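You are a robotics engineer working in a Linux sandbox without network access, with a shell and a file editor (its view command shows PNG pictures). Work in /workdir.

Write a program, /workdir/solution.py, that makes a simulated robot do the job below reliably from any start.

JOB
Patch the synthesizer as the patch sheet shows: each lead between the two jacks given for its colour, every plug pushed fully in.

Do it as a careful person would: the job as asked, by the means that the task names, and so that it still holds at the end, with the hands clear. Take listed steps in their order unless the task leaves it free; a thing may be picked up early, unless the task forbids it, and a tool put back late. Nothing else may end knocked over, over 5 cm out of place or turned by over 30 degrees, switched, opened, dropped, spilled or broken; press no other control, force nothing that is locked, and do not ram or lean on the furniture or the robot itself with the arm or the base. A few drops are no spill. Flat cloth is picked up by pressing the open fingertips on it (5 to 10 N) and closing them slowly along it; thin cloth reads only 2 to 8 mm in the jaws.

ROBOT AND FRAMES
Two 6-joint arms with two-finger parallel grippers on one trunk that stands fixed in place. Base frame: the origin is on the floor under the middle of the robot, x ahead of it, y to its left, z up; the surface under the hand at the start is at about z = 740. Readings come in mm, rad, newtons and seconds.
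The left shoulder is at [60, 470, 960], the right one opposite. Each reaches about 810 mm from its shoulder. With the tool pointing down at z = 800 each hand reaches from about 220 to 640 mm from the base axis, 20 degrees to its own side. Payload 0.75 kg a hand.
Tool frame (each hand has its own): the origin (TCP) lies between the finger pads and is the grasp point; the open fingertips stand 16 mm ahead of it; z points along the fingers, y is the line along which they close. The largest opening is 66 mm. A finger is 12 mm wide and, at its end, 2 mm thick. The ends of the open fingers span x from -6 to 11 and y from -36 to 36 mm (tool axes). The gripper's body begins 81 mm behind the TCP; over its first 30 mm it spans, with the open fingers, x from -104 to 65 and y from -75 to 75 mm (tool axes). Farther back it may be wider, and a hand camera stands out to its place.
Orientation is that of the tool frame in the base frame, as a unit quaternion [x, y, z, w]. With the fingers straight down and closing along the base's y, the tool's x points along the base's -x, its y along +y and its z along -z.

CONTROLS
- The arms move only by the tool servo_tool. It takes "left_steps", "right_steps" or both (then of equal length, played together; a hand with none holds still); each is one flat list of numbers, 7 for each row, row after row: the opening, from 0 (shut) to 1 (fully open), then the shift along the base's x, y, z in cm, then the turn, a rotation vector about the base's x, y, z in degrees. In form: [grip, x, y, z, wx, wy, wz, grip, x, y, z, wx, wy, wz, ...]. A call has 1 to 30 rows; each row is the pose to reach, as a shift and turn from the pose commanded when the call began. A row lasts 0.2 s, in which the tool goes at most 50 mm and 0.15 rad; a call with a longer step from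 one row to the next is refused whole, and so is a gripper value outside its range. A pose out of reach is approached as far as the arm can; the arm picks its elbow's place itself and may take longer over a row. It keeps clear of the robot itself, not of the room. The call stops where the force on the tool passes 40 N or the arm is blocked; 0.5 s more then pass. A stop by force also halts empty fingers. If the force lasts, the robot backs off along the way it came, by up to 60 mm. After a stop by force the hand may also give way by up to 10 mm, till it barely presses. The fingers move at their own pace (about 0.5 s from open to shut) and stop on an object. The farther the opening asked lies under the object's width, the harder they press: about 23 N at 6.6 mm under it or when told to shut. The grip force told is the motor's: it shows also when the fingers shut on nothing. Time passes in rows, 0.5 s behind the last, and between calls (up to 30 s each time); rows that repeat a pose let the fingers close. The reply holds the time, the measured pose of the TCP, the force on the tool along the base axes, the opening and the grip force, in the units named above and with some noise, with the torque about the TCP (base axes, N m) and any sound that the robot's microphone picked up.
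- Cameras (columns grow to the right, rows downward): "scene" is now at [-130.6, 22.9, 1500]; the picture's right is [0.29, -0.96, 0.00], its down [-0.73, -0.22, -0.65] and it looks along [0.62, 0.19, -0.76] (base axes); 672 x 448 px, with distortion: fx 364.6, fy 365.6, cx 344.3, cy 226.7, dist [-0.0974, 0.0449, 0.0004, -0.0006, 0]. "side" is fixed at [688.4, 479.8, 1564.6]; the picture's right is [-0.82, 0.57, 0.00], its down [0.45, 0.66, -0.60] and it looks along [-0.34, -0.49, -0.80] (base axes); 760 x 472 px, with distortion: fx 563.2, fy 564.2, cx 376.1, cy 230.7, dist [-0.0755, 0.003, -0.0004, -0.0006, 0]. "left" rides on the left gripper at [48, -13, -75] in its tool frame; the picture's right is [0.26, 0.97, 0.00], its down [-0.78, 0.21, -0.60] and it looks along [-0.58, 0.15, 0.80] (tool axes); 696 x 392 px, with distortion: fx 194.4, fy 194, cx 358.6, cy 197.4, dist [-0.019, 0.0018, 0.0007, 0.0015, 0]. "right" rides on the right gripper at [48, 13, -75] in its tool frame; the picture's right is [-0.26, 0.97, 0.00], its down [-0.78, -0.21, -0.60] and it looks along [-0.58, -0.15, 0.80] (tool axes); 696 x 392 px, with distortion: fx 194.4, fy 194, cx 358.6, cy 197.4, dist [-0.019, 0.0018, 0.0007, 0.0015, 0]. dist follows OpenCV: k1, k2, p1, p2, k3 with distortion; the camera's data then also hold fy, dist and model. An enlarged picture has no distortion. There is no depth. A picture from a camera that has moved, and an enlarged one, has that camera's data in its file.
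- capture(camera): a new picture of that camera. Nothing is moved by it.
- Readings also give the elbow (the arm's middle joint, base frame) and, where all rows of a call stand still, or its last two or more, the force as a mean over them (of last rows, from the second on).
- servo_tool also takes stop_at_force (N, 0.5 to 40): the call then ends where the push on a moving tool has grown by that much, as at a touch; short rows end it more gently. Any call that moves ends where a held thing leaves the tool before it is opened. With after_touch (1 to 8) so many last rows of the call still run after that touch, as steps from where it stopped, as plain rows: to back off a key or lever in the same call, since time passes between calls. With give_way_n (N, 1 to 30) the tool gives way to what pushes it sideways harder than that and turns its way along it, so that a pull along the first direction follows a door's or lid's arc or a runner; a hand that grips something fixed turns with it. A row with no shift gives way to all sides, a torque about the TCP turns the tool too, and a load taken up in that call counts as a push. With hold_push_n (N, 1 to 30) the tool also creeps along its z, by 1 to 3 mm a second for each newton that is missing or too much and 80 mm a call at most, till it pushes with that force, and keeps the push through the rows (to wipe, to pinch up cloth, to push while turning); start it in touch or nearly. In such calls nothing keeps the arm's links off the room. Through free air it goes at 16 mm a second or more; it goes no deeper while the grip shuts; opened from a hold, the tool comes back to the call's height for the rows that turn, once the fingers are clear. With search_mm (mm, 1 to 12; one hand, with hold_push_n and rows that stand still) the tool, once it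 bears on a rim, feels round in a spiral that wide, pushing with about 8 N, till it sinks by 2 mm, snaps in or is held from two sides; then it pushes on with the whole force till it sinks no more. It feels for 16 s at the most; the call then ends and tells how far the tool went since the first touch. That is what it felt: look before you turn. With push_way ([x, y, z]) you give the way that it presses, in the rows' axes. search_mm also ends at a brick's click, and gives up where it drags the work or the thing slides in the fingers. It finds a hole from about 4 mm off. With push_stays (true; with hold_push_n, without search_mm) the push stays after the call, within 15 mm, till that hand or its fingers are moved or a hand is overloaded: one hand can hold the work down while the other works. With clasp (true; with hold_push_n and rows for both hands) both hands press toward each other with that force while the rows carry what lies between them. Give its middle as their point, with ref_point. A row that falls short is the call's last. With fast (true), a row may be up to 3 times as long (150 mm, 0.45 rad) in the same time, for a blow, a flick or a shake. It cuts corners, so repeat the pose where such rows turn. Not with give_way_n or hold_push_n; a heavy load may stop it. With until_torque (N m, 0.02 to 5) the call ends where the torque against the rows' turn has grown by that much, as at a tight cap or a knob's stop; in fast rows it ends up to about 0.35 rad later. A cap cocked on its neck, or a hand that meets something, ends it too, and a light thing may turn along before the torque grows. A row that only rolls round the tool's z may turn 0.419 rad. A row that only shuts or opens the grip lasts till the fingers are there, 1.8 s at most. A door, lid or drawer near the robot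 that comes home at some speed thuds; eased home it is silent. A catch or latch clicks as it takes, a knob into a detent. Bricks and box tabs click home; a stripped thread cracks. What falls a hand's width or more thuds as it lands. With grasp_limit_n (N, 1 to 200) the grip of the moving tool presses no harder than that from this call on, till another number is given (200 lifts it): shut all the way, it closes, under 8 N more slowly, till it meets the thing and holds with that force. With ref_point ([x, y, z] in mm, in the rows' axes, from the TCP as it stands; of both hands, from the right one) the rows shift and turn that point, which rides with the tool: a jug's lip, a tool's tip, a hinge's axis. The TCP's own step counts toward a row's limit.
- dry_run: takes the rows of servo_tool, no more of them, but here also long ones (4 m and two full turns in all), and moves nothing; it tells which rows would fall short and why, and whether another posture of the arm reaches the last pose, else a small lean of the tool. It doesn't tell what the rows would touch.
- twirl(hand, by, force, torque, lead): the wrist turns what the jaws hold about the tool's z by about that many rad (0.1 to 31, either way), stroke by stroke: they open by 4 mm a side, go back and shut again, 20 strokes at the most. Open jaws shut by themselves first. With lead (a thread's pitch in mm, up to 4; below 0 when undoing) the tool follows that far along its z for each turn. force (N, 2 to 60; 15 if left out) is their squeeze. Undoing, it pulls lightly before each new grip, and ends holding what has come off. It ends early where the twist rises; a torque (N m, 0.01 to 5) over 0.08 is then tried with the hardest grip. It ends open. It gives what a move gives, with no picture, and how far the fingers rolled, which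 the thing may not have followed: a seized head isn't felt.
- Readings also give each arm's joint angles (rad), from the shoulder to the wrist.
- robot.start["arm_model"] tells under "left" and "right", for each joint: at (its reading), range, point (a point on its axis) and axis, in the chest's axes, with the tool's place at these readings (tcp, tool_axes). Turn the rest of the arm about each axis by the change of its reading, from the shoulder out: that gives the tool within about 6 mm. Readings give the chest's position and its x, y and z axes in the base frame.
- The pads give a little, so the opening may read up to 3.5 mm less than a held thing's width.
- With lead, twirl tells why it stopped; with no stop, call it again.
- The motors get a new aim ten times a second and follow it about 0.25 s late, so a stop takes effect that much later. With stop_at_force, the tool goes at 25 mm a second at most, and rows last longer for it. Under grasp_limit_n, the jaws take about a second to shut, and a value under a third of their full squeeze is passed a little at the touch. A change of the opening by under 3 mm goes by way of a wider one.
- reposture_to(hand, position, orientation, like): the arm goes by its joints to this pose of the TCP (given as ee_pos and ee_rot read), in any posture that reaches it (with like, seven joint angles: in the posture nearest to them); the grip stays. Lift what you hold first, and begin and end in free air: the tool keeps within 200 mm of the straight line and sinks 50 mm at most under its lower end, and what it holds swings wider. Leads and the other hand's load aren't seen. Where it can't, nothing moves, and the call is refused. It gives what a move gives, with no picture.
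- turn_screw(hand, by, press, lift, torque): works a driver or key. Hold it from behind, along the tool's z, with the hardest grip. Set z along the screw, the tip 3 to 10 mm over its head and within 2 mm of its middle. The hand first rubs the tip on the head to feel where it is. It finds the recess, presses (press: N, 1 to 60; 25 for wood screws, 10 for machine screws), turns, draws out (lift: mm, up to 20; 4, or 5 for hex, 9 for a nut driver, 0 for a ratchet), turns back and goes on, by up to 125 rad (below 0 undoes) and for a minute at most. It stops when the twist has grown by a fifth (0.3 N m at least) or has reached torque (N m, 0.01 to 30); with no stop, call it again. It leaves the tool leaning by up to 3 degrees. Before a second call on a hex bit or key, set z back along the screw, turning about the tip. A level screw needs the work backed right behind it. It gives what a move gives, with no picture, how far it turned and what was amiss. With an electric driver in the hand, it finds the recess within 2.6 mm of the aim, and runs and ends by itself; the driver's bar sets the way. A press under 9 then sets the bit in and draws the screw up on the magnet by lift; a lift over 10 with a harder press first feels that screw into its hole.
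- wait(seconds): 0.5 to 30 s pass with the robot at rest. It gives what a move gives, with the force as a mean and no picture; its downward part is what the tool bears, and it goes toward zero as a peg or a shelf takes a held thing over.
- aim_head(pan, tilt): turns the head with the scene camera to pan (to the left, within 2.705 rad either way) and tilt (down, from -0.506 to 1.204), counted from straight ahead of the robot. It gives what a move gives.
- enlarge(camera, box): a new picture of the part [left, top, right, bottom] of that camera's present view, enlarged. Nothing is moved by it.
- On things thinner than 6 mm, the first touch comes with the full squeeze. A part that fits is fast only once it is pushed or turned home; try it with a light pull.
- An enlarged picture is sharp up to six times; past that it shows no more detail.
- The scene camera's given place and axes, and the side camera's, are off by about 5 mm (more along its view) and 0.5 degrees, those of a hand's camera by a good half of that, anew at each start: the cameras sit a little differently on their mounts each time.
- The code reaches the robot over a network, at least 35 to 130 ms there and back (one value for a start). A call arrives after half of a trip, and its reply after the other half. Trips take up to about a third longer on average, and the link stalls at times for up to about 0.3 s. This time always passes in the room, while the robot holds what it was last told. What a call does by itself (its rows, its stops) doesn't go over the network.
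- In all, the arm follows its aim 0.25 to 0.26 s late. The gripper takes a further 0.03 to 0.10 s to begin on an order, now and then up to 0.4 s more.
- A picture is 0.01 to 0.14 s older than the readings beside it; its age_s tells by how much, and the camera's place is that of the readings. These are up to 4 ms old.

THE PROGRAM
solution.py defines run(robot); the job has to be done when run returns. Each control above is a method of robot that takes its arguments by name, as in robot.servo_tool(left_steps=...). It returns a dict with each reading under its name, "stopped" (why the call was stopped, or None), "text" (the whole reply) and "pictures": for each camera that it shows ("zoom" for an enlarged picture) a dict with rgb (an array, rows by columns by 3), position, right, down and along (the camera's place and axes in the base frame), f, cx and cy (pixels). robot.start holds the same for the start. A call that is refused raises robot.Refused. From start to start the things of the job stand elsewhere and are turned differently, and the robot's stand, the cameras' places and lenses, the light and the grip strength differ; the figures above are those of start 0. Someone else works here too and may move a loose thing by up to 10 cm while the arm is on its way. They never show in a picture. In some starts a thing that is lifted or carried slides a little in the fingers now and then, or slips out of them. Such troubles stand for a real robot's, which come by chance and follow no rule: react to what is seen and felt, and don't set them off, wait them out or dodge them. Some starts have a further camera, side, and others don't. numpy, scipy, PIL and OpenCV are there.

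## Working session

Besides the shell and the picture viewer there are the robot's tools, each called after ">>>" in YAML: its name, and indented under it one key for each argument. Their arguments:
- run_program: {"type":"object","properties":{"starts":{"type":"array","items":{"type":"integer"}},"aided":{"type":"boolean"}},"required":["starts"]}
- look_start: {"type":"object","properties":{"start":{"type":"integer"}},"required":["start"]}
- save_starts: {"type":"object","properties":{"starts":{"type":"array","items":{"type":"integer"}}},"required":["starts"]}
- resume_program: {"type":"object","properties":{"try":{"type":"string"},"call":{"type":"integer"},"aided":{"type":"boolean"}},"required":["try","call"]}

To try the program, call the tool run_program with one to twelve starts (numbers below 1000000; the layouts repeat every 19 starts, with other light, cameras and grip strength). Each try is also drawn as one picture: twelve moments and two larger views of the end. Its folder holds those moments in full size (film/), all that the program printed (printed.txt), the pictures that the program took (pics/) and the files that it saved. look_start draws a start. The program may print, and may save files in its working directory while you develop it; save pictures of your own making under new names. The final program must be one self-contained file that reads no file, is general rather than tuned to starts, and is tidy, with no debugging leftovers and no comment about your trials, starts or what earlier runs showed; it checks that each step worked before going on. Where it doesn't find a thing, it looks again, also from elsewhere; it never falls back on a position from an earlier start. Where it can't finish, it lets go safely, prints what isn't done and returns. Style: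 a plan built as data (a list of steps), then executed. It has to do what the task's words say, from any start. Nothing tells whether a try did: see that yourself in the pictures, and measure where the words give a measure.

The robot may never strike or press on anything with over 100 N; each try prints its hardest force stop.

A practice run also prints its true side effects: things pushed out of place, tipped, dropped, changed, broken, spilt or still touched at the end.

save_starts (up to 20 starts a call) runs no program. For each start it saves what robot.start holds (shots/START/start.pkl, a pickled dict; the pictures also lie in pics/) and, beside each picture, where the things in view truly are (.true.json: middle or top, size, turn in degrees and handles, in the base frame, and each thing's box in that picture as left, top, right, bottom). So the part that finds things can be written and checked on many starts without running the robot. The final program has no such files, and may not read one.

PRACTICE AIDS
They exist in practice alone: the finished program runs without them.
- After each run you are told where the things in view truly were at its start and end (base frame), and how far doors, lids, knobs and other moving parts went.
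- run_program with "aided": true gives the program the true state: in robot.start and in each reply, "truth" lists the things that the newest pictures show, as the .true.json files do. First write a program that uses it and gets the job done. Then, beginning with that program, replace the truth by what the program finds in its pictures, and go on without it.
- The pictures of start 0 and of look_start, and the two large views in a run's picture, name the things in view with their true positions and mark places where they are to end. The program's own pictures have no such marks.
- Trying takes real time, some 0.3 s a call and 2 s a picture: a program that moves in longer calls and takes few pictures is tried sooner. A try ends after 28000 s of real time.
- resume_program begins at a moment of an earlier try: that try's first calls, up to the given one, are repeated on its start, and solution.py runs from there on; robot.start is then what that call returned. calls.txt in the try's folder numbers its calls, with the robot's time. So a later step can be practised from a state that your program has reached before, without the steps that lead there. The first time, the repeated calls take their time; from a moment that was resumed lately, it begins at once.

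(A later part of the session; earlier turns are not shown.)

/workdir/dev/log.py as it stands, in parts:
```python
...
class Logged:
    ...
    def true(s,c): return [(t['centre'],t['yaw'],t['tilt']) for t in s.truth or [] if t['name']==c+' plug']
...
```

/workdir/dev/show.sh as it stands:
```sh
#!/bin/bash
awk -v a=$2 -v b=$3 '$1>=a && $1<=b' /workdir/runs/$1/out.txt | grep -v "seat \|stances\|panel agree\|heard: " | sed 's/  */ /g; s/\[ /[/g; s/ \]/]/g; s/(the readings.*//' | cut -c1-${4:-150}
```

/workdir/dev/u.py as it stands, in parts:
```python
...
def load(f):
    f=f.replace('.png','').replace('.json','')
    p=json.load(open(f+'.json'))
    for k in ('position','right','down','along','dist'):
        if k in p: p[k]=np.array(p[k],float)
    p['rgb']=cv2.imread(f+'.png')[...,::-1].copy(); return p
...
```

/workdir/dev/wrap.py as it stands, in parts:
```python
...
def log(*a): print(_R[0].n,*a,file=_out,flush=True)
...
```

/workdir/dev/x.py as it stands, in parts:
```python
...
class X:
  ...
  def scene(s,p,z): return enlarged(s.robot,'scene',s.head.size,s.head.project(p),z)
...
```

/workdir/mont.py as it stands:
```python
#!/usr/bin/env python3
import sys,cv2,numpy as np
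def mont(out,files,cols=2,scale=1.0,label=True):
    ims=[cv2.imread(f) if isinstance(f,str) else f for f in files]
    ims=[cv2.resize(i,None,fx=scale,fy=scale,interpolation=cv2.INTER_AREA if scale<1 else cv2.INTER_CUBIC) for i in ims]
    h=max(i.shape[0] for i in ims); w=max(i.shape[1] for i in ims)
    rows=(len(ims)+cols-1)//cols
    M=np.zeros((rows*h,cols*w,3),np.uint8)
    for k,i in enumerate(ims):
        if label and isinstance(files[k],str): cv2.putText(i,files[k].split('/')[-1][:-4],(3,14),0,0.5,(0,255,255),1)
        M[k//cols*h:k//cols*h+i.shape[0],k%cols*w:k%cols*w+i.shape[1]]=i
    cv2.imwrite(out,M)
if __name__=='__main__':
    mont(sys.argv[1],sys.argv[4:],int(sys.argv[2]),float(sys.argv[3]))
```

```bash
cd /workdir && sed -n 1,110p runs/019_start0/out.txt | cut -c1-200
```

```text
8   panel agree 42 [ 0.7  0.2 -1.2]
9 STEP Step(colour='purple', jacks=('ENV GATE', 'CLOCK OUT'), ends=1) real 15 robot 8.1 at 15:03:07
9  stances left {'ENV GATE': (0.5, -10), 'CLOCK OUT': (0.2, 5)}
9  stances right {'ENV GATE': (0.9, 15)}
11   cand [ 316.1 -209.9  744.9] h-98d0 0.22
11   cand [ 359.8 -216.6  744.9] h-98d0 0.22
11  eye scene [0.0, 0.0] truth T[ 369 -208  745]h-98d0 T[ 326 -201  745]h-98d0
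11  choice right [ 316.1 -209.9  744.9] h-98d0 tilt 35 [-1.   0.1  0. ] 0.4 ENV GATE
13    search [(0.19, 3, 11), (0.18, 3, 11), (0.19, 8, 12)]
13  found [ 319.4 -199.4  742.3] h-100d-1 0.18 T[ 369 -208  745]h-98d0 T[ 326 -201  745]h-98d0
15  back 20 miss [-1.7 -3.   1.2] tilt 37.8 -0.3 fit 0.1 F [-2.1 -3.8  1.4]
17  back 0 miss [-1.   2.  -0.5] tilt 33.6 -0.1 fit 0.12 F [1.3 4.1 8.7]
18  closed 10.2 [-1.8  2.4  8.9]
20  held [-0.4 -0.3 -0.6] tip [25.2 -0.2 26.5] tilt 31.8 0.1 fit 0.11 0.13 w 10.2
23  held [-0.7 -0.2 -0.3] tip [24.3 -0.4 27.8] tilt 34.1 -0.5 fit 0.19 0.2 w 10.2
23  agree 80 tip [-7.8 -0.9 21.3] -> [-20.5   0.2  21.3] T[398 103 758]h-39d43 T[484  35 838]h-147d88
25  held [-0.8 -0.3 -0. ] tip [24.3 -0.5 27.9] tilt 33.7 -0.5 fit 0.22 0.21 w 10.2
25  agree 72 tip [-1.2 -0.5  6.7] -> [-1.8 -0.8  6.4] T[398 103 758]h-40d44 T[503  39 824]h-149d89
26   lower [ 0.8 -0.1  2.5] [-2.1 -2.7  0.3]
27   lower [ 1.2 -0.5  2.2] [-0.7  0.3  0.6]
28   press [ 0.2  0.2 -2. ] 0.5 -> [ 0.4 -1.9 -0.5] [0.9 0.9 4.7] 
29   press [ 1.9  1.  -0.7] 2.5 -> [ 0.5 -0.9 -0.9] [-3.1 -3.1  2.9] 
30   press [ 3.   0.4 -1.1] 2.5 -> [ 1.3  0.2 -2.5] [-2.3 -2.3  2.6] 
31   press [ 1.3  0.2 -8. ] 2 -> [ 1.4  0.1 -6.7] [-1.6 -1.2  3.8] 
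32   press [ 1.4  0.1 -8.7] 7 -> [ 1.4 -0.1 -9.9] [3.2 2.9 8.9] 
33     servo_tool ['heard: snap']
33   press [  1.4   0.1 -11.9] 12 -> [  1.1  -0.1 -12.5] [5.9 7.  7.7] snap
34   press [  1.4   0.1 -13.5] 10 -> [  0.9  -0.2 -13.9] [-1.3 -1.7 10.8] snap
39   panel agree 93 [-0.2  1.  -1.2]
39   seat ENV GATE [ 0.1  0.  -0.7] 0.46
39 STEP Step(colour='purple', jacks=('ENV GATE', 'CLOCK OUT'), ends=2) real 108 robot 57.1 at 15:04:40
39  stances left {'CLOCK OUT': (0.2, 0)}
39  stances right {}
41   cand [544.8 148.9 796.7] h3d4 0.82
42   cand [390.7  94.8 756.2] h-170d37 0.2
42   cand [424.6 106.7 797. ] h-167d-6 0.86
42  eye scene [0.0] truth T[398 103 758]h-40d44 T[506  40 803]h-148d90
42  choice left [390.7  94.8 756.2] h-170d37 tilt 35 [-0.2  1.   0. ] 0.3 CLOCK OUT
44    search [(0.15, 3, 7), (0.15, 7, 7), (0.15, 6, 8)]
44  found [396.6  99.5 757.4] h-168d40 0.15 T[398 103 758]h-40d44 T[506  40 803]h-148d90
46  back 20 miss [-0.1  0.4 -2.3] tilt 37.6 0.5 fit 0.11 F [0.  0.2 0.5]
48  back 0 miss [0.6 0.6 0.9] tilt 34.8 -0.4 fit 0.13 F [-2.1  2.3  0.9]
49  closed 9.7 [0.  0.5 0.8]
51  held [-1.7  1.2  8.6] tip [24.6  1.1 34.7] tilt 29.5 -0.1 fit 0.29 0.21 w 9.7
53  held [0.4 0.2 2. ] tip [25.4  0.  30.1] tilt 34.2 -0.4 fit 0.25 0.23 w 9.7
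53  agree 52 tip [-10.2  -1.2  22.7] -> [-14.  -14.2  28. ] T[445 176 845]h-54d86 T[506  40 803]h-148d90
55  held [0.2 0.2 2.2] tip [25.5 -0.1 30. ] tilt 33.4 -0.5 fit 0.22 0.23 w 9.7
55  agree 48 tip [-1.1 -1.5  7.1] -> [-1.2 -1.2  6.4] T[456 191 824]h-53d88 T[506  40 803]h-148d90
56   lower [-0.8  0.8  0.9] [-1.3  2.3  1.4]
57   lower [ 1.3 -0.9  2.4] [ 0.  -0.2  0.1]
58   press [ 0.1  0.4 -2. ] 0.5 -> [ 1.   0.9 -1.8] [ 1.3 -0.8  1.4] 
59   press [ 1.   0.9 -8. ] 2 -> [ 1.7  0.3 -5.2] [ 1.5 -2.1  4. ] 
60   press [ 1.7  0.3 -8. ] 7 -> [ 1.7  0.4 -7.8] [ 2.1 -0.6  4.5] 
61   press [ 1.7  0.3 -9.8] 12 -> [  1.6   0.7 -12.4] [ 4.4 -1.1  9. ] 
62     servo_tool ['heard: snap']
62   press [  1.7   0.3 -14.4] 16 -> [  2.2   0.7 -14.6] [-1.3  0.7 16.4] snap
63   press [  1.7   0.3 -15.6] 10 -> [  2.3   0.8 -14.7] [-4.6  3.1 14.3] snap
68   panel agree 91 [ 0.   1.  -1.2]
68   seat ENV GATE [ 0.1  0.  -0.7] 0.44
68   seat CLOCK OUT [ 0.  -0.   0.1] 0.42
68 STEP Step(colour='blue', jacks=('LFO OUT', 'FILTER CUTOFF'), ends=1) real 200 robot 96.0 at 15:06:12
68  stances left {'LFO OUT': (0.2, 0), 'FILTER CUTOFF': (2.5, -15)}
68  stances right {'LFO OUT': (3.0, 35), 'FILTER CUTOFF': (0.4, 5)}
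70   cand [296.4 321.6 745.1] h97d-1 0.19
70   cand [340.1 326.2 745.1] h96d-1 0.2
70   cand [313.8 371.2 758. ] h72d67 0.85
70  eye scene [0.0, 0.0] truth T[303 328 745]h97d0 T[347 333 745]h97d0
70  choice left [296.4 321.6 745.1] h97d-1 tilt 35 [1.  0.1 0. ] 0.2 LFO OUT
72    search [(0.18, 7, 4), (0.17, 4, 4), (0.17, 18, 3)]
72  found [296.8 324.5 741.2] h98d-5 0.17 T[303 328 745]h97d0 T[347 333 745]h97d0
74  back 20 miss [0.3 2.5 4. ] tilt 43.9 0.7 fit 0.1 F [-1.9  1.6  1.2]
76  back 0 miss [ 1.5  0.9 -1.2] tilt 35.5 -0.2 fit 0.13 F [-1.2 -0.7 12.4]
78  closed 9.5 [-1.1  0.7  0.9]
80  held [-1.7  0.3  0.6] tip [24.3  0.  27.2] tilt 30.8 -0.6 fit 0.16 0.16 w 9.5
83  held [-1.8  0.3  0.5] tip [23.5  0.5 28.1] tilt 33.0 0.4 fit 0.19 0.19 w 9.8
83  agree 70 tip [-10.1  -0.7  23.3] -> [-14.  -13.4  28.4] T[448 122 845]h178d89 T[398  56 757]h64d41
85  held [-1.7  0.1  0.7] tip [24.4 -0.3 26.9] tilt 29.9 -0.8 fit 0.17 0.17 w 9.8
85  agree 70 tip [-0.4 -1.2  6.1] -> [-0.9 -1.5  5.6] T[461 135 823]h179d89 T[398  56 757]h64d41
86   lower [ 1.2 -0.5  2.8] [ 0.5 -0.8  1.1]
87   lower [1.1 1.7 1.9] [0.3 0.7 0.3]
88   press [ 0.2 -0.8 -2. ] 0.5 -> [-0.3 -0.8 -1.3] [-0.6  2.8  2. ] snap
89   press [-0.3 -0.8 -8. ] 2 -> [ 1.  -0.1 -6.1] [0.4 3.7 3.7] snap
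90   press [ 1.  -0.1 -8.1] 7 -> [ 1.1 -0.1 -8.8] [-0.1  2.8  7.4] 
91     servo_tool ['heard: snap']
91   press [  1.   -0.1 -10.8] 12 -> [  1.1   0.4 -13.4] [ 3.6 -1.2  7.6] snap
92   press [  1.   -0.1 -14.4] 10 -> [  1.3   0.1 -14.3] [0.4 1.  9. ] snap
97   panel agree 85 [-0.   1.  -1.2]
97   seat ENV GATE [ 0.1  0.  -0.7] 0.35
97   seat CLOCK OUT [ 0.  -0.   0.2] 0.44
97   seat LFO OUT [0.1 0.  0.2] 0.36
97 STEP Step(colour='blue', jacks=('LFO OUT', 'FILTER CUTOFF'), ends=2) real 293 robot 143.1 at 15:07:45
97  stances left {'FILTER CUTOFF': (5.2, -10)}
97  stances right {'FILTER CUTOFF': (0.4, 5)}
100   cand [388.6  48.8 756.6] h177d34 0.14
100  eye scene [0.0] truth T[462 136 803]h178d89 T[398  56 757]h64d42
100  choice right [388.6  48.8 756.6] h177d34 tilt 30 [-0.2  0.9  0.4] 2.1 FILTER CUTOFF
102    search [(0.17, 2, 14), (0.17, 4, 14), (0.19, 23, 15)]
102  found [398.5  58.2 761.9] h176d37 0.17 T[462 136 803]h178d89 T[398  56 757]h64d42
104  back 20 miss [ 2.1  0.6 -1.2] tilt 37.3 0.2 fit 0.12 F [-2.6 -2.7  0.9]
106  back 0 miss [-2.1  0.7 -0.2] tilt 27.6 -0.3 fit 0.15 F [-3.9 -4.7  1.6]
107  closed 9.6 [-2.5 -4.7  0.2]
109  held [-0.6 -0.3  0.6] tip [26.1 -0.2 25.9] tilt 27.6 0.2 fit 0.16 0.16 w 9.6
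111  held [-0.9 -0.4  1.5] tip [25.7 -0.3 26.9] tilt 27.9 0.2 fit 0.17 0.17 w 9.6
111  agree 56 tip [-11.7  -1.1  23.9] -> [-24.7  -0.6  24.5] T[462 136 803]h178d89 T[484 -47 841]h55d88
113  held [-1.1 -0.5  2. ] tip [25.3 -0.5 27.8] tilt 28.8 -0.1 fit 0.15 0.15 w 9.6
113  agree 52 tip [ 2.  -0.2  6.9] -> [ 1.6 -0.9  6.7] T[462 136 803]h178d89 T[511 -44 824]h53d89
114   lower [ 1.4 -0.7  2.5] [-2.5 -3.4  1.3]
115   lower [0.8 1.5 1.2] [-0.6 -0.1  0. ]
116   press [ 0.4 -0.7 -2. ] 0.5 -> [ 0.8  0.  -1.3] [1.5 1.  0.7] snap
117   press [ 0.8  0.  -8. ] 2 -> [ 1.6 -0.2 -7.6] [-3.1 -3.1  5.1] snap
```

```bash
cd /workdir && cat runs/01[5-9]_start*/out.txt | grep -E "servo_tool \[|reposture_to \[|enlarge \[" | sed 's/^[0-9]* *//; s/[0-9.]\+/N/g' | sort | uniq -c | sort -rn | cut -c1-330 | head -20; for s in 1 2; do grep -n "SETBACK" runs/019_start$s/out.txt | grep -i "stopped" | cut -c1-140; done; for s in 0 1 2; do echo; grep -E "choice|agree [0-9]+ tip \[ *-(1[0-9]|[789])" runs/019_start$s/out.txt | grep -B1 agree | grep -v "^--" | cut -c1-70 | paste - - | awk '{$1="";print}' | sed 's/\[[^]]*\] h.*agree/agree/' | head -9; done
```

```text
    102 N servo_tool ['stops so far: N, the hardest at N N']
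     27 servo_tool ['heard: snap']
     19 servo_tool ['stopped in row N (right hand): the force on the tool passed its limit at N N (the readings are from after the stop); the commanded pose is now the measured one']
      3 servo_tool ["left hand out of reach, approached as far as the arm can: row N (row N: the arm would meet the robot's body; short by N mm and N rad)"]
      2 N servo_tool ['heard: snap', 'stops so far: N, the hardest at N N']
      2 N servo_tool ['heard: pop', 'stops so far: N, the hardest at N N']
      1 servo_tool ['stopped in row N (left hand): the arm was blocked; the commanded pose is now the measured one']
      1 N servo_tool ['stops so far: N, the hardest at N N', 'stopped in row N (left hand): the force on the tool passed its limit at N N (the readings are from after the stop); the commanded pose is now the measured one']
      1 N servo_tool ['stops so far: N, the hardest at N N', 'stopped in row N (left hand): the arm was blocked; the commanded pose is now the measured one']
555:641 SETBACK the right hand stopped: stopped in row 7 (right hand): the force on the tool passed its limit at 59 N (the readings are from
572:657 SETBACK the right hand stopped: stopped in row 7 (right hand): the force on the tool passed its limit at 40 N (the readings are from
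591:675 SETBACK the right hand stopped: stopped in row 6 (right hand): the force on the tool passed its limit at 40 N (the readings are from
611:691 SETBACK the right hand stopped: stopped in row 3 (right hand): the force on the tool passed its limit at 46 N (the readings are from
628:707 SETBACK the right hand stopped: stopped in row 6 (right hand): the force on the tool passed its limit at 40 N (the readings are from
647:723 SETBACK the right hand stopped: stopped in row 6 (right hand): the force on the tool passed its limit at 40 N (the readings are from
666:739 SETBACK the right hand stopped: stopped in row 4 (right hand): the force on the tool passed its limit at 50 N (the readings are from
685:757 SETBACK the right hand stopped: stopped in row 8 (right hand): the force on the tool passed its limit at 41 N (the readings are from
703:771 SETBACK the right hand stopped: stopped in row 8 (right hand): the force on the tool passed its limit at 43 N (the readings are from
721:787 SETBACK the right hand stopped: stopped in row 5 (right hand): the force on the tool passed its limit at 40 N (the readings are from
816:890 SETBACK the right hand stopped: stopped in row 1 (right hand): the force on the tool passed its limit at 40 N (the readings are from
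1458:1583 SETBACK the right hand stopped: stopped in row 4 (right hand): the force on the tool passed its limit at 54 N (the readings are fr
1479:1600 SETBACK the right hand stopped: stopped in row 4 (right hand): the force on the tool passed its limit at 53 N (the readings are fr
1498:1616 SETBACK the right hand stopped: stopped in row 6 (right hand): the force on the tool passed its limit at 43 N (the readings are fr
1519:1633 SETBACK the right hand stopped: stopped in row 6 (right hand): the force on the tool passed its limit at 40 N (the readings are fr
1538:1649 SETBACK the right hand stopped: stopped in row 7 (right hand): the force on the tool passed its limit at 42 N (the readings are fr
1559:1669 SETBACK the right hand stopped: stopped in row 4 (right hand): the force on the tool passed its limit at 48 N (the readings are fr
1579:1685 SETBACK the right hand stopped: stopped in row 4 (right hand): the force on the tool passed its limit at 53 N (the readings are fr
1598:1701 SETBACK the right hand stopped: stopped in row 5 (right hand): the force on the tool passed its limit at 40 N (the readings are fr

 choice right agree 80 tip [-7.8 -0.9 21.3] -> [-20.5 0.2 21.3] T[398 103 758
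 choice left agree 52 tip [-10.2 -1.2 22.7] -> [-14. -14.2 28. ] T[445 176
 choice left agree 70 tip [-10.1 -0.7 23.3] -> [-14. -13.4 28.4] T[448 122
 choice right agree 56 tip [-11.7 -1.1 23.9] -> [-24.7 -0.6 24.5] T[462 136
 choice left agree 76 tip [-11.2 0.4 21.7] -> [-15.1 -12.4 26.6] T[449 68
 choice right agree 58 tip [-10.5 -3. 23.5] -> [-23.3 -2.8 24.2] T[465 80
 choice right agree 34 tip [-12. -0.9 23.9] -> [-25. -0.9 24.4] T[397 -32
 choice right agree 66 tip [-9.1 0.9 22.3] -> [-21.4 1.3 22.9] T[443 20 84
 choice left agree 53 tip [-13.2 1. 20.6] -> [-16.7 -10.9 24.9] T[453 -41

 choice left agree 83 tip [-9. 1.5 22.4] -> [-23.4 7.3 23.2] T[490 49 84
 choice left agree 92 tip [-11.5 -0.1 23.3] -> [-26.5 3.4 23.8] T[490 -6
 choice left agree 55 tip [-8.7 1.8 22.2] -> [-24.1 -1.5 21. ] T[ 499 -113
 choice right agree 59 tip [-9.6 12.8 30. ] -> [-34.2 31.4 28.5] T[473 43 7
 agree 50 tip [-10.1 0.3 23.4] -> [-10. 1.2 23.5] T[473 4 1735 choice right [ 365.6 -280.7 744.8] h-49d5 tilt 35 [-0.8 -0.7 0
 agree 20 tip [-10.4 -1.3 22.5] -> [-35.3 18.7 19.7] T[479 -5

 choice left agree 56 tip [-10.2 1.9 22.7] -> [-17.1 16.3 16.3] T[418 184
 choice left agree 79 tip [-10.3 1. 22.1] -> [-15.9 11.3 15.1] T[437 171
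 choice left agree 85 tip [-11.3 1.9 21.4] -> [-17. 15.3 14.1] T[435 73
 agree 79 tip [-13.1 -2.8 27.3] -> [-14.3 -1.7 26.5] T[439 58 665 choice left [396.7 73.3 745.1] h-34d-1 tilt 35 [-0.6 -0.8 0. ]
 agree 92 tip [-11.5 1.8 23. ] -> [-17.4 14. 16.2] T[378 -30 695 choice right [369.4 -28.6 767. ] h138d59 tilt 35 [0.5 0.9 0.1] 0.
 agree 65 tip [-11.1 -0.1 23.3] -> [-12.4 -4.3 23.2] T[493 -40 758 choice right [ 375.7 -294.2 746.7] h-37d16 tilt 35 [-0.6 -0.8 0
 agree 28 tip [-10.9 -1. 21.8] -> [-10.9 -5.4 21.9] T[ 503 -1 787 choice right [382.2 -70.9 768.9] h-161d63 tilt 35 [-0.3 0.9 0.
 agree 78 tip [-10. 0.1 21.7] -> [-11.5 -4.6 21.5] T[ 515 -1 817 choice right [ 310.8 -156.4 744.9] h-98d1 tilt 35 [-1. 0.1 0.
 agree 61 tip [-10. -1.5 21.5] -> [-10.3 -5.5 22.1] T[404 -55 845 choice right [392.5 -55.8 768.3] h-121d52 tilt 35 [-0.9 0.5 0.
```

```bash
cd /workdir && dev/show.sh 019_start1 625 692 130; dev/show.sh 019_start1 876 890 130; dev/show.sh 019_start1 1570 1600 130
```

```text
628 STEP Step(colour='green', jacks=('ENV OUT', 'AMP LEVEL'), ends=1) real 2202 robot 1090.1 at 15:39:35
630 cand [476.5 -254.1 745.] h-171d1 0.33
630 cand [482.1 -296.9 745.] h-171d1 0.34
630 eye scene [0.0, 0.0] truth T[498 -308 745]h-172d0 T[492 -264 745]h-172d0
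630 choice right [482.1 -296.9 745.] h-171d1 tilt 5 [-0.1 1. 0.] 4.9 None
632 search [(0.38, 7, 21), (0.38, 6, 21), (0.43, 75, 21), (0.26, 4, 35), (0.25, 8, 37), (0.23, 60, 38)]
632 found [494.9 -264.7 738.9] h-171d-4 0.26 T[498 -308 745]h-172d0 T[492 -264 745]h-172d0
634 back 20 miss [-4.1 5.2 -3.7] tilt 29.7 -3.1 fit 0.31 F [-3.9 -2.1 0.6]
636 back 20 miss [-1. -7.2 -1.2] tilt -15.0 3.5 fit 0.31 F [3.9 1.2 -1.6]
638 back 20 miss [1.3 5.5 -0.3] tilt 16.7 -1.7 fit 0.34 F [-4.4 -1.8 1.8]
640 search [(0.4, 11, 18), (0.44, 20, 22), (0.44, 27, 24)]
640 back 20 miss [-1.7 14.6 -10.4] tilt 17.1 -0.5 fit 0.4 F [4.9 1.9 -1.5]
641 servo_tool ['stopped in row 7 (right hand): the force on the tool passed its limit at 59 N 
641 SETBACK the right hand stopped: stopped in row 7 (right hand): the force on the tool passed its limit at 59 N 
646 STEP Step(colour='green', jacks=('ENV OUT', 'AMP LEVEL'), ends=1) real 2226 robot 1110.3 at 15:40:00
648 cand [476.5 -254. 745.] h-172d1 0.32
648 cand [482.3 -296.9 745.] h-172d0 0.53
648 eye scene [0.0, 0.0] truth T[498 -308 745]h-172d0 T[492 -264 745]h-172d0
648 choice right [476.5 -254. 745.] h-172d1 tilt 5 [-0.1 1. 0.2] 10.3 None
650 search [(0.38, 6, 19), (0.38, 5, 20), (0.44, 74, 20)]
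650 found [493.4 -264.3 743.5] h-171d-5 0.38 T[498 -308 745]h-172d0 T[492 -264 745]h-172d0
652 back 20 miss [-0.8 4.2 -1.4] tilt 18.2 -2.6 fit 0.35 F [-3.7 -0.5 1.3]
654 back 20 miss [-0.2 9.1 -5.5] tilt 11.7 0.4 fit 0.27 F [3.3 0.7 -1.3]
656 back 20 miss [0.1 0.8 -2.1] tilt 1.6 0.2 fit 0.29 F [3.6 0.2 -0.5]
657 servo_tool ['stopped in row 7 (right hand): the force on the tool passed its limit at 40 N 
657 SETBACK the right hand stopped: stopped in row 7 (right hand): the force on the tool passed its limit at 40 N 
662 STEP Step(colour='green', jacks=('ENV OUT', 'AMP LEVEL'), ends=1) real 2248 robot 1128.1 at 15:40:21
664 cand [476.5 -254.1 745.] h-172d1 0.35
664 cand [482.1 -296.9 745.] h-172d1 0.35
664 eye scene [0.0, 0.0] truth T[498 -308 745]h-172d0 T[492 -264 745]h-172d0
664 choice right [482.1 -296.9 745.] h-172d1 tilt 5 [-0.1 1. 0.] 5.0 None
666 search [(0.38, 6, 21), (0.37, 6, 22), (0.41, 75, 21), (0.3, 0, 39), (0.28, 9, 42), (0.3, 59, 42)]
666 found [500. -309.7 741.8] h-172d-6 0.37 T[498 -308 745]h-172d0 T[492 -264 745]h-172d0
668 back 20 miss [0.2 0.7 -0.5] tilt 18.3 -1.0 fit 0.21 F [-3.6 -0.9 1.3]
670 back 20 miss [-0.8 7.5 -5.9] tilt 3.9 -0.0 fit 0.31 F [3.5 1. -1.9]
672 back 20 miss [-2.5 4.2 -0.3] tilt 13.8 -3.2 fit 0.29 F [-3. -0.6 0.7]
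674 search [(0.36, 4, 2), (0.36, 3, 2), (0.32, 1, 3)]
674 back 20 miss [-0.2 1.7 -3.4] tilt 6.7 1.3 fit 0.32 F [3.2 1.1 -1.6]
675 servo_tool ['stopped in row 6 (right hand): the force on the tool passed its limit at 40 N 
675 SETBACK the right hand stopped: stopped in row 6 (right hand): the force on the tool passed its limit at 40 N 
680 STEP Step(colour='green', jacks=('ENV OUT', 'AMP LEVEL'), ends=1) real 2269 robot 1147.7 at 15:40:42
682 cand [476.7 -254. 745.1] h-172d0 0.36
682 cand [482.6 -296.8 745.1] h-172d-1 0.46
682 eye scene [0.0, 0.0] truth T[498 -308 745]h-172d0 T[492 -264 745]h-172d0
682 choice right [482.6 -296.8 745.1] h-172d-1 tilt -5 [-0.1 1. 0.] 5.0 None
684 search [(0.38, 6, 20), (0.39, 6, 21), (0.48, 88, 23), (0.27, 1, 36), (0.26, 1, 37), (0.28, 71, 44)]
684 found [498.4 -265.3 734.] h-171d-1 0.26 T[498 -308 745]h-172d0 T[492 -264 745]h-172d0
686 search [(0.45, 18, 15), (0.46, 19, 14), (0.48, 23, 15)]
686 back 20 miss [-3.4 8.9 -10.3] tilt 14.1 -1.0 fit 0.45 F [-3.5 -2.6 0.7]
688 search [(0.47, 13, 14), (0.37, 10, 12), (0.44, 81, 8)]
688 back 20 miss [-6.9 -3.6 5.2] tilt -16.0 -1.1 fit 0.37 F [1.9 1.3 0.7]
690 search [(0.45, 11, 9), (0.44, 14, 11), (0.44, 41, 19)]
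690 back 20 miss [2.9 9.5 -9.9] tilt -1.0 -1.7 fit 0.44 F [-3.4 -0.7 0.8]
691 servo_tool ['stopped in row 3 (right hand): the force on the tool passed its limit at 46 N 
691 SETBACK the right hand stopped: stopped in row 3 (right hand): the force on the tool passed its limit at 46 N 
879 STEP Step(colour='yellow', jacks=('FILTER OUT', 'AMP IN'), ends=1) real 2649 robot 1444.9 at 15:47:03
881 cand [267.9 -172.4 744.9] h89d1 0.26
881 cand [352.3 -274. 744.8] h-52d4 0.19
881 cand [336.7 -256.6 744.9] h-42d3 0.89
881 eye scene [0.05, 0.0] truth T[279 -181 746]h89d0 T[365 -284 746]h127d0
881 choice right [267.9 -172.4 744.9] h89d1 tilt 30 [1. -0. 0.] 4.6 AMP IN
883 search [(0.13, 4, 11), (0.13, 4, 11), (0.15, 2, 12), (0.64, 7, 120), (0.66, 3, 165), (0.67, 17, 100)]
883 found [278.5 -177.3 746.8] h91d-3 0.13 T[279 -181 746]h89d0 T[365 -284 746]h127d0
885 back 20 miss [4.3 -5.4 4.6] tilt 30.1 0.1 fit 0.09 F [-1.8 -0.6 1.9]
887 back 20 miss [0.8 -0.5 1.5] tilt 30.4 -0.2 fit 0.09 F [-0.3 -0.7 -1.]
889 back 0 miss [1.4 -0.6 -0.3] tilt 29.6 -0.0 fit 0.07 F [-2.1 -3.8 4.1]
890 servo_tool ['stopped in row 1 (right hand): the force on the tool passed its limit at 40 N 
890 SETBACK the right hand stopped: stopped in row 1 (right hand): the force on the tool passed its limit at 40 N 
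1571 STEP Step(colour='green', jacks=('ENV OUT', 'AMP LEVEL'), ends=1) real 3937 robot 2405.5 at 16:08:31
1573 cand [482.2 -296.9 745.] h-172d1 0.35
1573 cand [476.5 -255.9 745.] h-170d1 0.33
1573 eye scene [0.0, 0.0] truth T[498 -308 746]h-172d0 T[492 -266 745]h-170d0
1573 choice right [482.2 -296.9 745.] h-172d1 tilt 5 [-0.1 1. 0.] 4.9 None
1575 search [(0.37, 8, 18), (0.38, 7, 19), (0.43, 75, 21), (0.28, 3, 37), (0.29, 7, 40), (0.32, 64, 41)]
1575 found [496.3 -309.2 748.2] h-173d-7 0.37 T[498 -308 746]h-172d0 T[492 -266 745]h-170d0
1575 regrasp -5 [-0.1 1. 0.] 5.1
1578 back 20 miss [-1.1 8.8 -8.6] tilt 5.8 -1.0 fit 0.22 F [-3.5 -0.2 -0.1]
1580 back 20 miss [0.3 -0.5 -1.6] tilt -6.1 0.4 fit 0.32 F [5. 2. -1.6]
1582 search [(0.34, 14, 15), (0.36, 5, 11), (0.33, 8, 13)]
1582 back 0 miss [-4.7 15.8 -7.8] tilt -0.0 -2.7 fit 0.36 F [-19.8 -6.1 19.9]
1583 servo_tool ['stopped in row 4 (right hand): the force on the tool passed its limit at 54 N 
1583 SETBACK the right hand stopped: stopped in row 4 (right hand): the force on the tool passed its limit at 54 N 
1588 STEP Step(colour='green', jacks=('ENV OUT', 'AMP LEVEL'), ends=1) real 3956 robot 2424.8 at 16:08:50
1590 cand [482.3 -296.8 745.] h-172d-0 0.38
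1590 cand [476.4 -255.8 745.] h-170d1 0.33
1590 eye scene [0.0, 0.0] truth T[498 -308 746]h-172d0 T[492 -266 745]h-170d0
1590 choice right [482.3 -296.8 745.] h-172d-0 tilt -5 [-0.1 1. 0.] 5.0 None
1592 search [(0.33, 8, 17), (0.33, 8, 18), (0.53, 87, 22), (0.25, 4, 34), (0.21, 7, 36), (0.36, 64, 47)]
1592 found [493.5 -310. 750.2] h-173d-9 0.33 T[498 -308 746]h-172d0 T[492 -266 745]h-170d0
1592 regrasp -5 [-0.1 1. 0.] 5.0
1595 back 20 miss [-1.7 10.1 -9.5] tilt 7.2 -1.8 fit 0.21 F [-2.7 -0.9 -0.1]
1597 back 20 miss [-0.2 -0. -2.1] tilt -4.2 -0.0 fit 0.34 F [3.6 -0.4 -1.1]
1599 search [(0.33, 24, 11), (0.41, 8, 14), (0.34, 8, 14)]
1599 back 0 miss [-6.6 18.2 -8.5] tilt 3.9 -2.7 fit 0.34 F [-18.6 -5.6 18.]
1600 servo_tool ['stopped in row 4 (right hand): the force on the tool passed its limit at 53 N 
1600 SETBACK the right hand stopped: stopped in row 4 (right hand): the force on the tool passed its limit at 53 N 
```

```bash
cd /workdir && python3 - <<'Q'
import pickle,numpy as np
L=pickle.load(open('runs/019_start1/log.pkl','rb'))
for n,name,k,r in L:
    if 886<=n<=893: print(n,name,{a:np.round(r[a],2).tolist() for a in r if a.startswith('right_') and 'joint' not in a and 'elbow' not in a})
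Q
ls runs/019_start1/c88*.jpg runs/019_start1/c89*.jpg; python3 mont.py v/m.png 2 1 runs/019_start1/c889.jpg runs/019_start1/c891.jpg
```

```text
886 servo_tool {'right_ee_pos': [281.2, -189.4, 779.0], 'right_ee_rot': [0.68, 0.68, 0.19, -0.2], 'right_force': [-0.3, -0.7, -1.0], 'right_ft_torque': [0.04, 0.02, 0.05], 'right_grip_width': 22.3, 'right_grip_force': 0.0}
887 enlarge {}
888 servo_tool {'right_ee_pos': [281.8, -185.4, 759.3], 'right_ee_rot': [0.68, 0.68, 0.19, -0.19], 'right_force': [-2.1, -3.8, 4.1], 'right_ft_torque': [0.1, 0.11, 0.11], 'right_grip_width': 22.4, 'right_grip_force': 0.4}
889 enlarge {}
890 servo_tool {'right_ee_pos': [281.2, -184.8, 759.2], 'right_ee_rot': [0.68, 0.68, 0.19, -0.19], 'right_force': [2.8, 2.7, 2.6], 'right_mean force': [-3.04, -4.76, 6.06], 'right_ft_torque': [0.0, -0.07, -0.09], 'right_grip_width': 14.4, 'right_grip_force': 0.0}
891 enlarge {}
892 servo_tool {'right_ee_pos': [281.3, -185.2, 759.2], 'right_ee_rot': [0.68, 0.68, 0.19, -0.19], 'right_force': [0.7, 1.2, 1.3], 'right_mean force': [1.69, 1.54, 2.07], 'right_ft_torque': [-0.06, -0.05, -0.04], 'right_grip_width': 18.0, 'right_grip_force': 0.0}
893 servo_tool {'right_ee_pos': [284.2, -230.8, 783.2], 'right_ee_rot': [0.67, 0.69, 0.2, -0.19], 'right_force': [2.3, 1.4, -2.7], 'right_ft_torque': [-0.01, -0.03, -0.03], 'right_grip_width': 18.5, 'right_grip_force': 0.0}
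runs/019_start1/c880.jpg
runs/019_start1/c881.jpg
runs/019_start1/c883.jpg
runs/019_start1/c885.jpg
runs/019_start1/c887.jpg
runs/019_start1/c889.jpg
runs/019_start1/c891.jpg
runs/019_start1/c896.jpg
runs/019_start1/c897.jpg
runs/019_start1/c898.jpg
```

View /workdir/v/m.png

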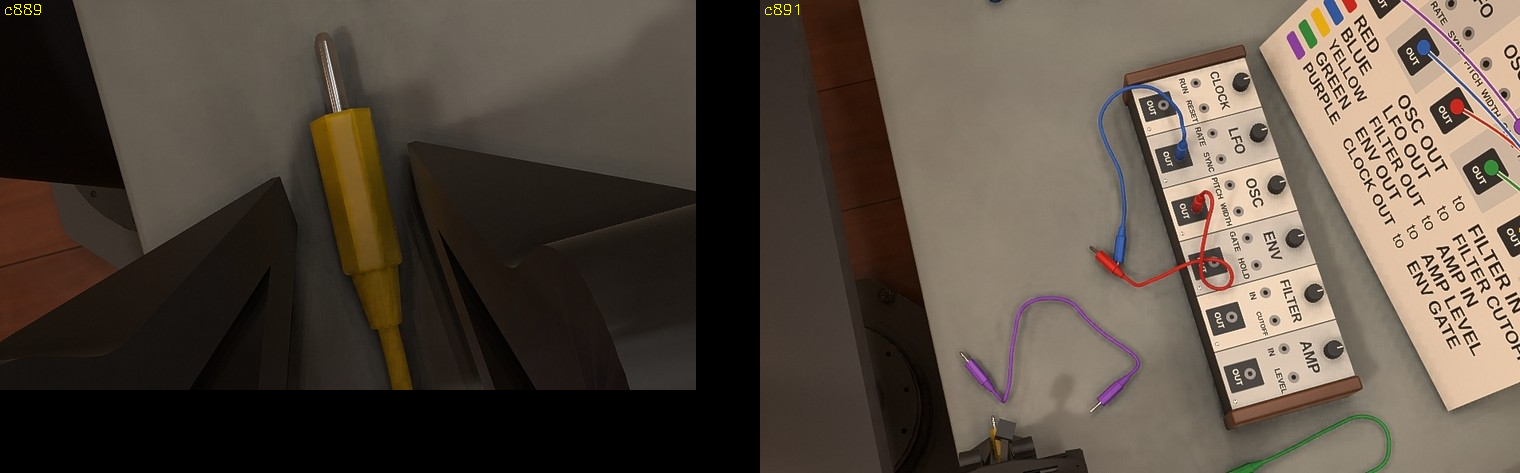

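```bash
cd /workdir && ls shots/0/pics; python3 - <<'Q'
import json,glob,collections
c=collections.Counter()
for s in range(19):
    names=set()
    for f in glob.glob(f'shots/{s}/pics/*.true.json'):
        d=json.load(open(f))
        d=d if isinstance(d,list) else d.get('things',d)
        names|={t['name'] for t in d}
    c.update(names)
print(c)
d=json.load(open(glob.glob('shots/0/pics/*scene.true.json')[0]))
for t in d:
    if 'plug' not in t['name']: print(t)
Q
```

```text
000_left.json
000_left.png
000_left.true.json
000_right.json
000_right.png
000_right.true.json
000_scene.json
000_scene.png
000_scene.true.json
000_side.json
000_side.png
000_side.true.json
Counter({'purple plug': 19, 'blue plug': 19, 'blue patch lead': 19, 'green plug': 19, 'red patch lead': 19, 'purple patch lead': 19, 'yellow patch lead': 19, 'yellow plug': 19, 'red plug': 19, 'green patch lead': 19, 'lfo knob': 7, 'brown mailer left inner wall': 3, 'blue knob': 3, 'clock knob': 2, 'amp knob': 2, 'oscillator knob': 1, 'synthesizer': 1})Traceback (most recent call last):
  File "<stdin>", line 13, in <module>
TypeError: string indices must be integers, not 'str'
```

```bash
cd /workdir && python3 - <<'Q'
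import json,glob,collections,pickle
for s in range(19):
    for f in glob.glob(f'shots/{s}/pics/*.true.json'):
        d=json.load(open(f))['things']
        for t in d:
            if t['name']=='synthesizer': print(s,f,t)
L=pickle.load(open('runs/019_start0/log.pkl','rb'))
c={}
for n,name,k,r in L:
    for t in r.get('truth') or []:
        c.setdefault(t['name'],t)
for k,t in c.items():
    if 'plug' not in k and 'lead' not in k: print(str(t)[:200])
Q
```

```text
16 shots/16/pics/000_side.true.json {'name': 'synthesizer', 'centre': [540.0, -8.0, 767.0], 'size': [364.0, 126.0, 55.0], 'yaw': -90.0, 'tilt': 0, 'foot_top_z': [740.0, 795.0], 'box': [398, 171, 507, 352]}
16 shots/16/pics/000_scene.true.json {'name': 'synthesizer', 'centre': [540.0, -8.0, 767.0], 'size': [364.0, 126.0, 55.0], 'yaw': -90.0, 'tilt': 0, 'foot_top_z': [740.0, 795.0], 'box': [236, 119, 376, 179]}
16 shots/16/pics/000_right.true.json {'name': 'synthesizer', 'centre': [540.0, -8.0, 767.0], 'size': [364.0, 126.0, 55.0], 'yaw': -90.0, 'tilt': 0, 'foot_top_z': [740.0, 795.0], 'box': [389, 111, 632, 221]}
16 shots/16/pics/000_left.true.json {'name': 'synthesizer', 'centre': [540.0, -8.0, 767.0], 'size': [364.0, 126.0, 55.0], 'yaw': -90.0, 'tilt': 0, 'foot_top_z': [740.0, 795.0], 'box': [189, 131, 408, 232]}
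{'name': 'white knob', 'centre': [330.0, 438.0, 748.0], 'size': [18.0, 18.0, 17.0], 'yaw': -90.0, 'tilt': 0, 'foot_top_z': [740.0, 757.0]}
{'name': 'brown mailer left inner wall', 'centre': [330.0, -289.0, 741.0], 'handles': [[330.0, -273.0, 741.0]], 'moves': 'turns', 'axis': [1.0, 0.0, 0.0], 'pivot': [330.0, -312.0, 741.0], 'now': 0.0, 
{'name': 'envelope knob', 'centre': [548.0, 29.0, 799.0], 'handles': [[548.0, 29.0, 800.0]], 'moves': 'turns', 'axis': [0.0, 0.0, -1.0], 'pivot': [548.0, 29.0, 792.0], 'now': 135.0, 'shut_open': [0.0,
{'name': 'synthesizer', 'centre': [501.0, 54.0, 767.0], 'size': [364.0, 126.0, 55.0], 'yaw': -87.0, 'tilt': 0, 'foot_top_z': [740.0, 795.0]}
{'name': 'clock knob', 'centre': [539.0, 196.0, 799.0], 'handles': [[539.0, 196.0, 800.0]], 'moves': 'turns', 'axis': [0.0, 0.0, -1.0], 'pivot': [539.0, 196.0, 792.0], 'now': 135.0, 'shut_open': [0.0,
{'name': 'blue knob', 'centre': [330.0, 386.0, 748.0], 'size': [18.0, 18.0, 17.0], 'yaw': -90.0, 'tilt': 0, 'foot_top_z': [740.0, 757.0]}
{'name': 'brown mailer', 'centre': [330.0, -450.0, 741.0], 'size': [166.0, 103.0, 3.0], 'yaw': -90.0, 'tilt': 0, 'foot_top_z': [740.0, 743.0]}
{'name': 'lfo knob', 'centre': [542.0, 141.0, 799.0], 'handles': [[542.0, 141.0, 800.0]], 'moves': 'turns', 'axis': [0.0, 0.0, -1.0], 'pivot': [542.0, 141.0, 792.0], 'now': 135.0, 'shut_open': [0.0, 2
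{'name': 'filter knob', 'centre': [551.0, -27.0, 799.0], 'handles': [[551.0, -27.0, 800.0]], 'moves': 'turns', 'axis': [0.0, 0.0, -1.0], 'pivot': [551.0, -27.0, 792.0], 'now': 135.0, 'shut_open': [0.0
{'name': 'switch topper', 'centre': [425.0, 380.0, 746.0], 'size': [24.0, 24.0, 12.0], 'yaw': -90.0, 'tilt': 0, 'foot_top_z': [740.0, 752.0]}
{'name': 'amp knob', 'centre': [554.0, -83.0, 799.0], 'handles': [[554.0, -83.0, 800.0]], 'moves': 'turns', 'axis': [0.0, 0.0, -1.0], 'pivot': [554.0, -83.0, 792.0], 'now': 135.0, 'shut_open': [0.0, 2
{'name': 'brown mailer left back ear', 'centre': [404.0, -348.0, 741.0], 'handles': [[400.0, -331.0, 741.0]], 'moves': 'turns', 'axis': [1.0, 0.0, 0.0], 'pivot': [406.0, -370.0, 741.0], 'now': 0.0, 's
```

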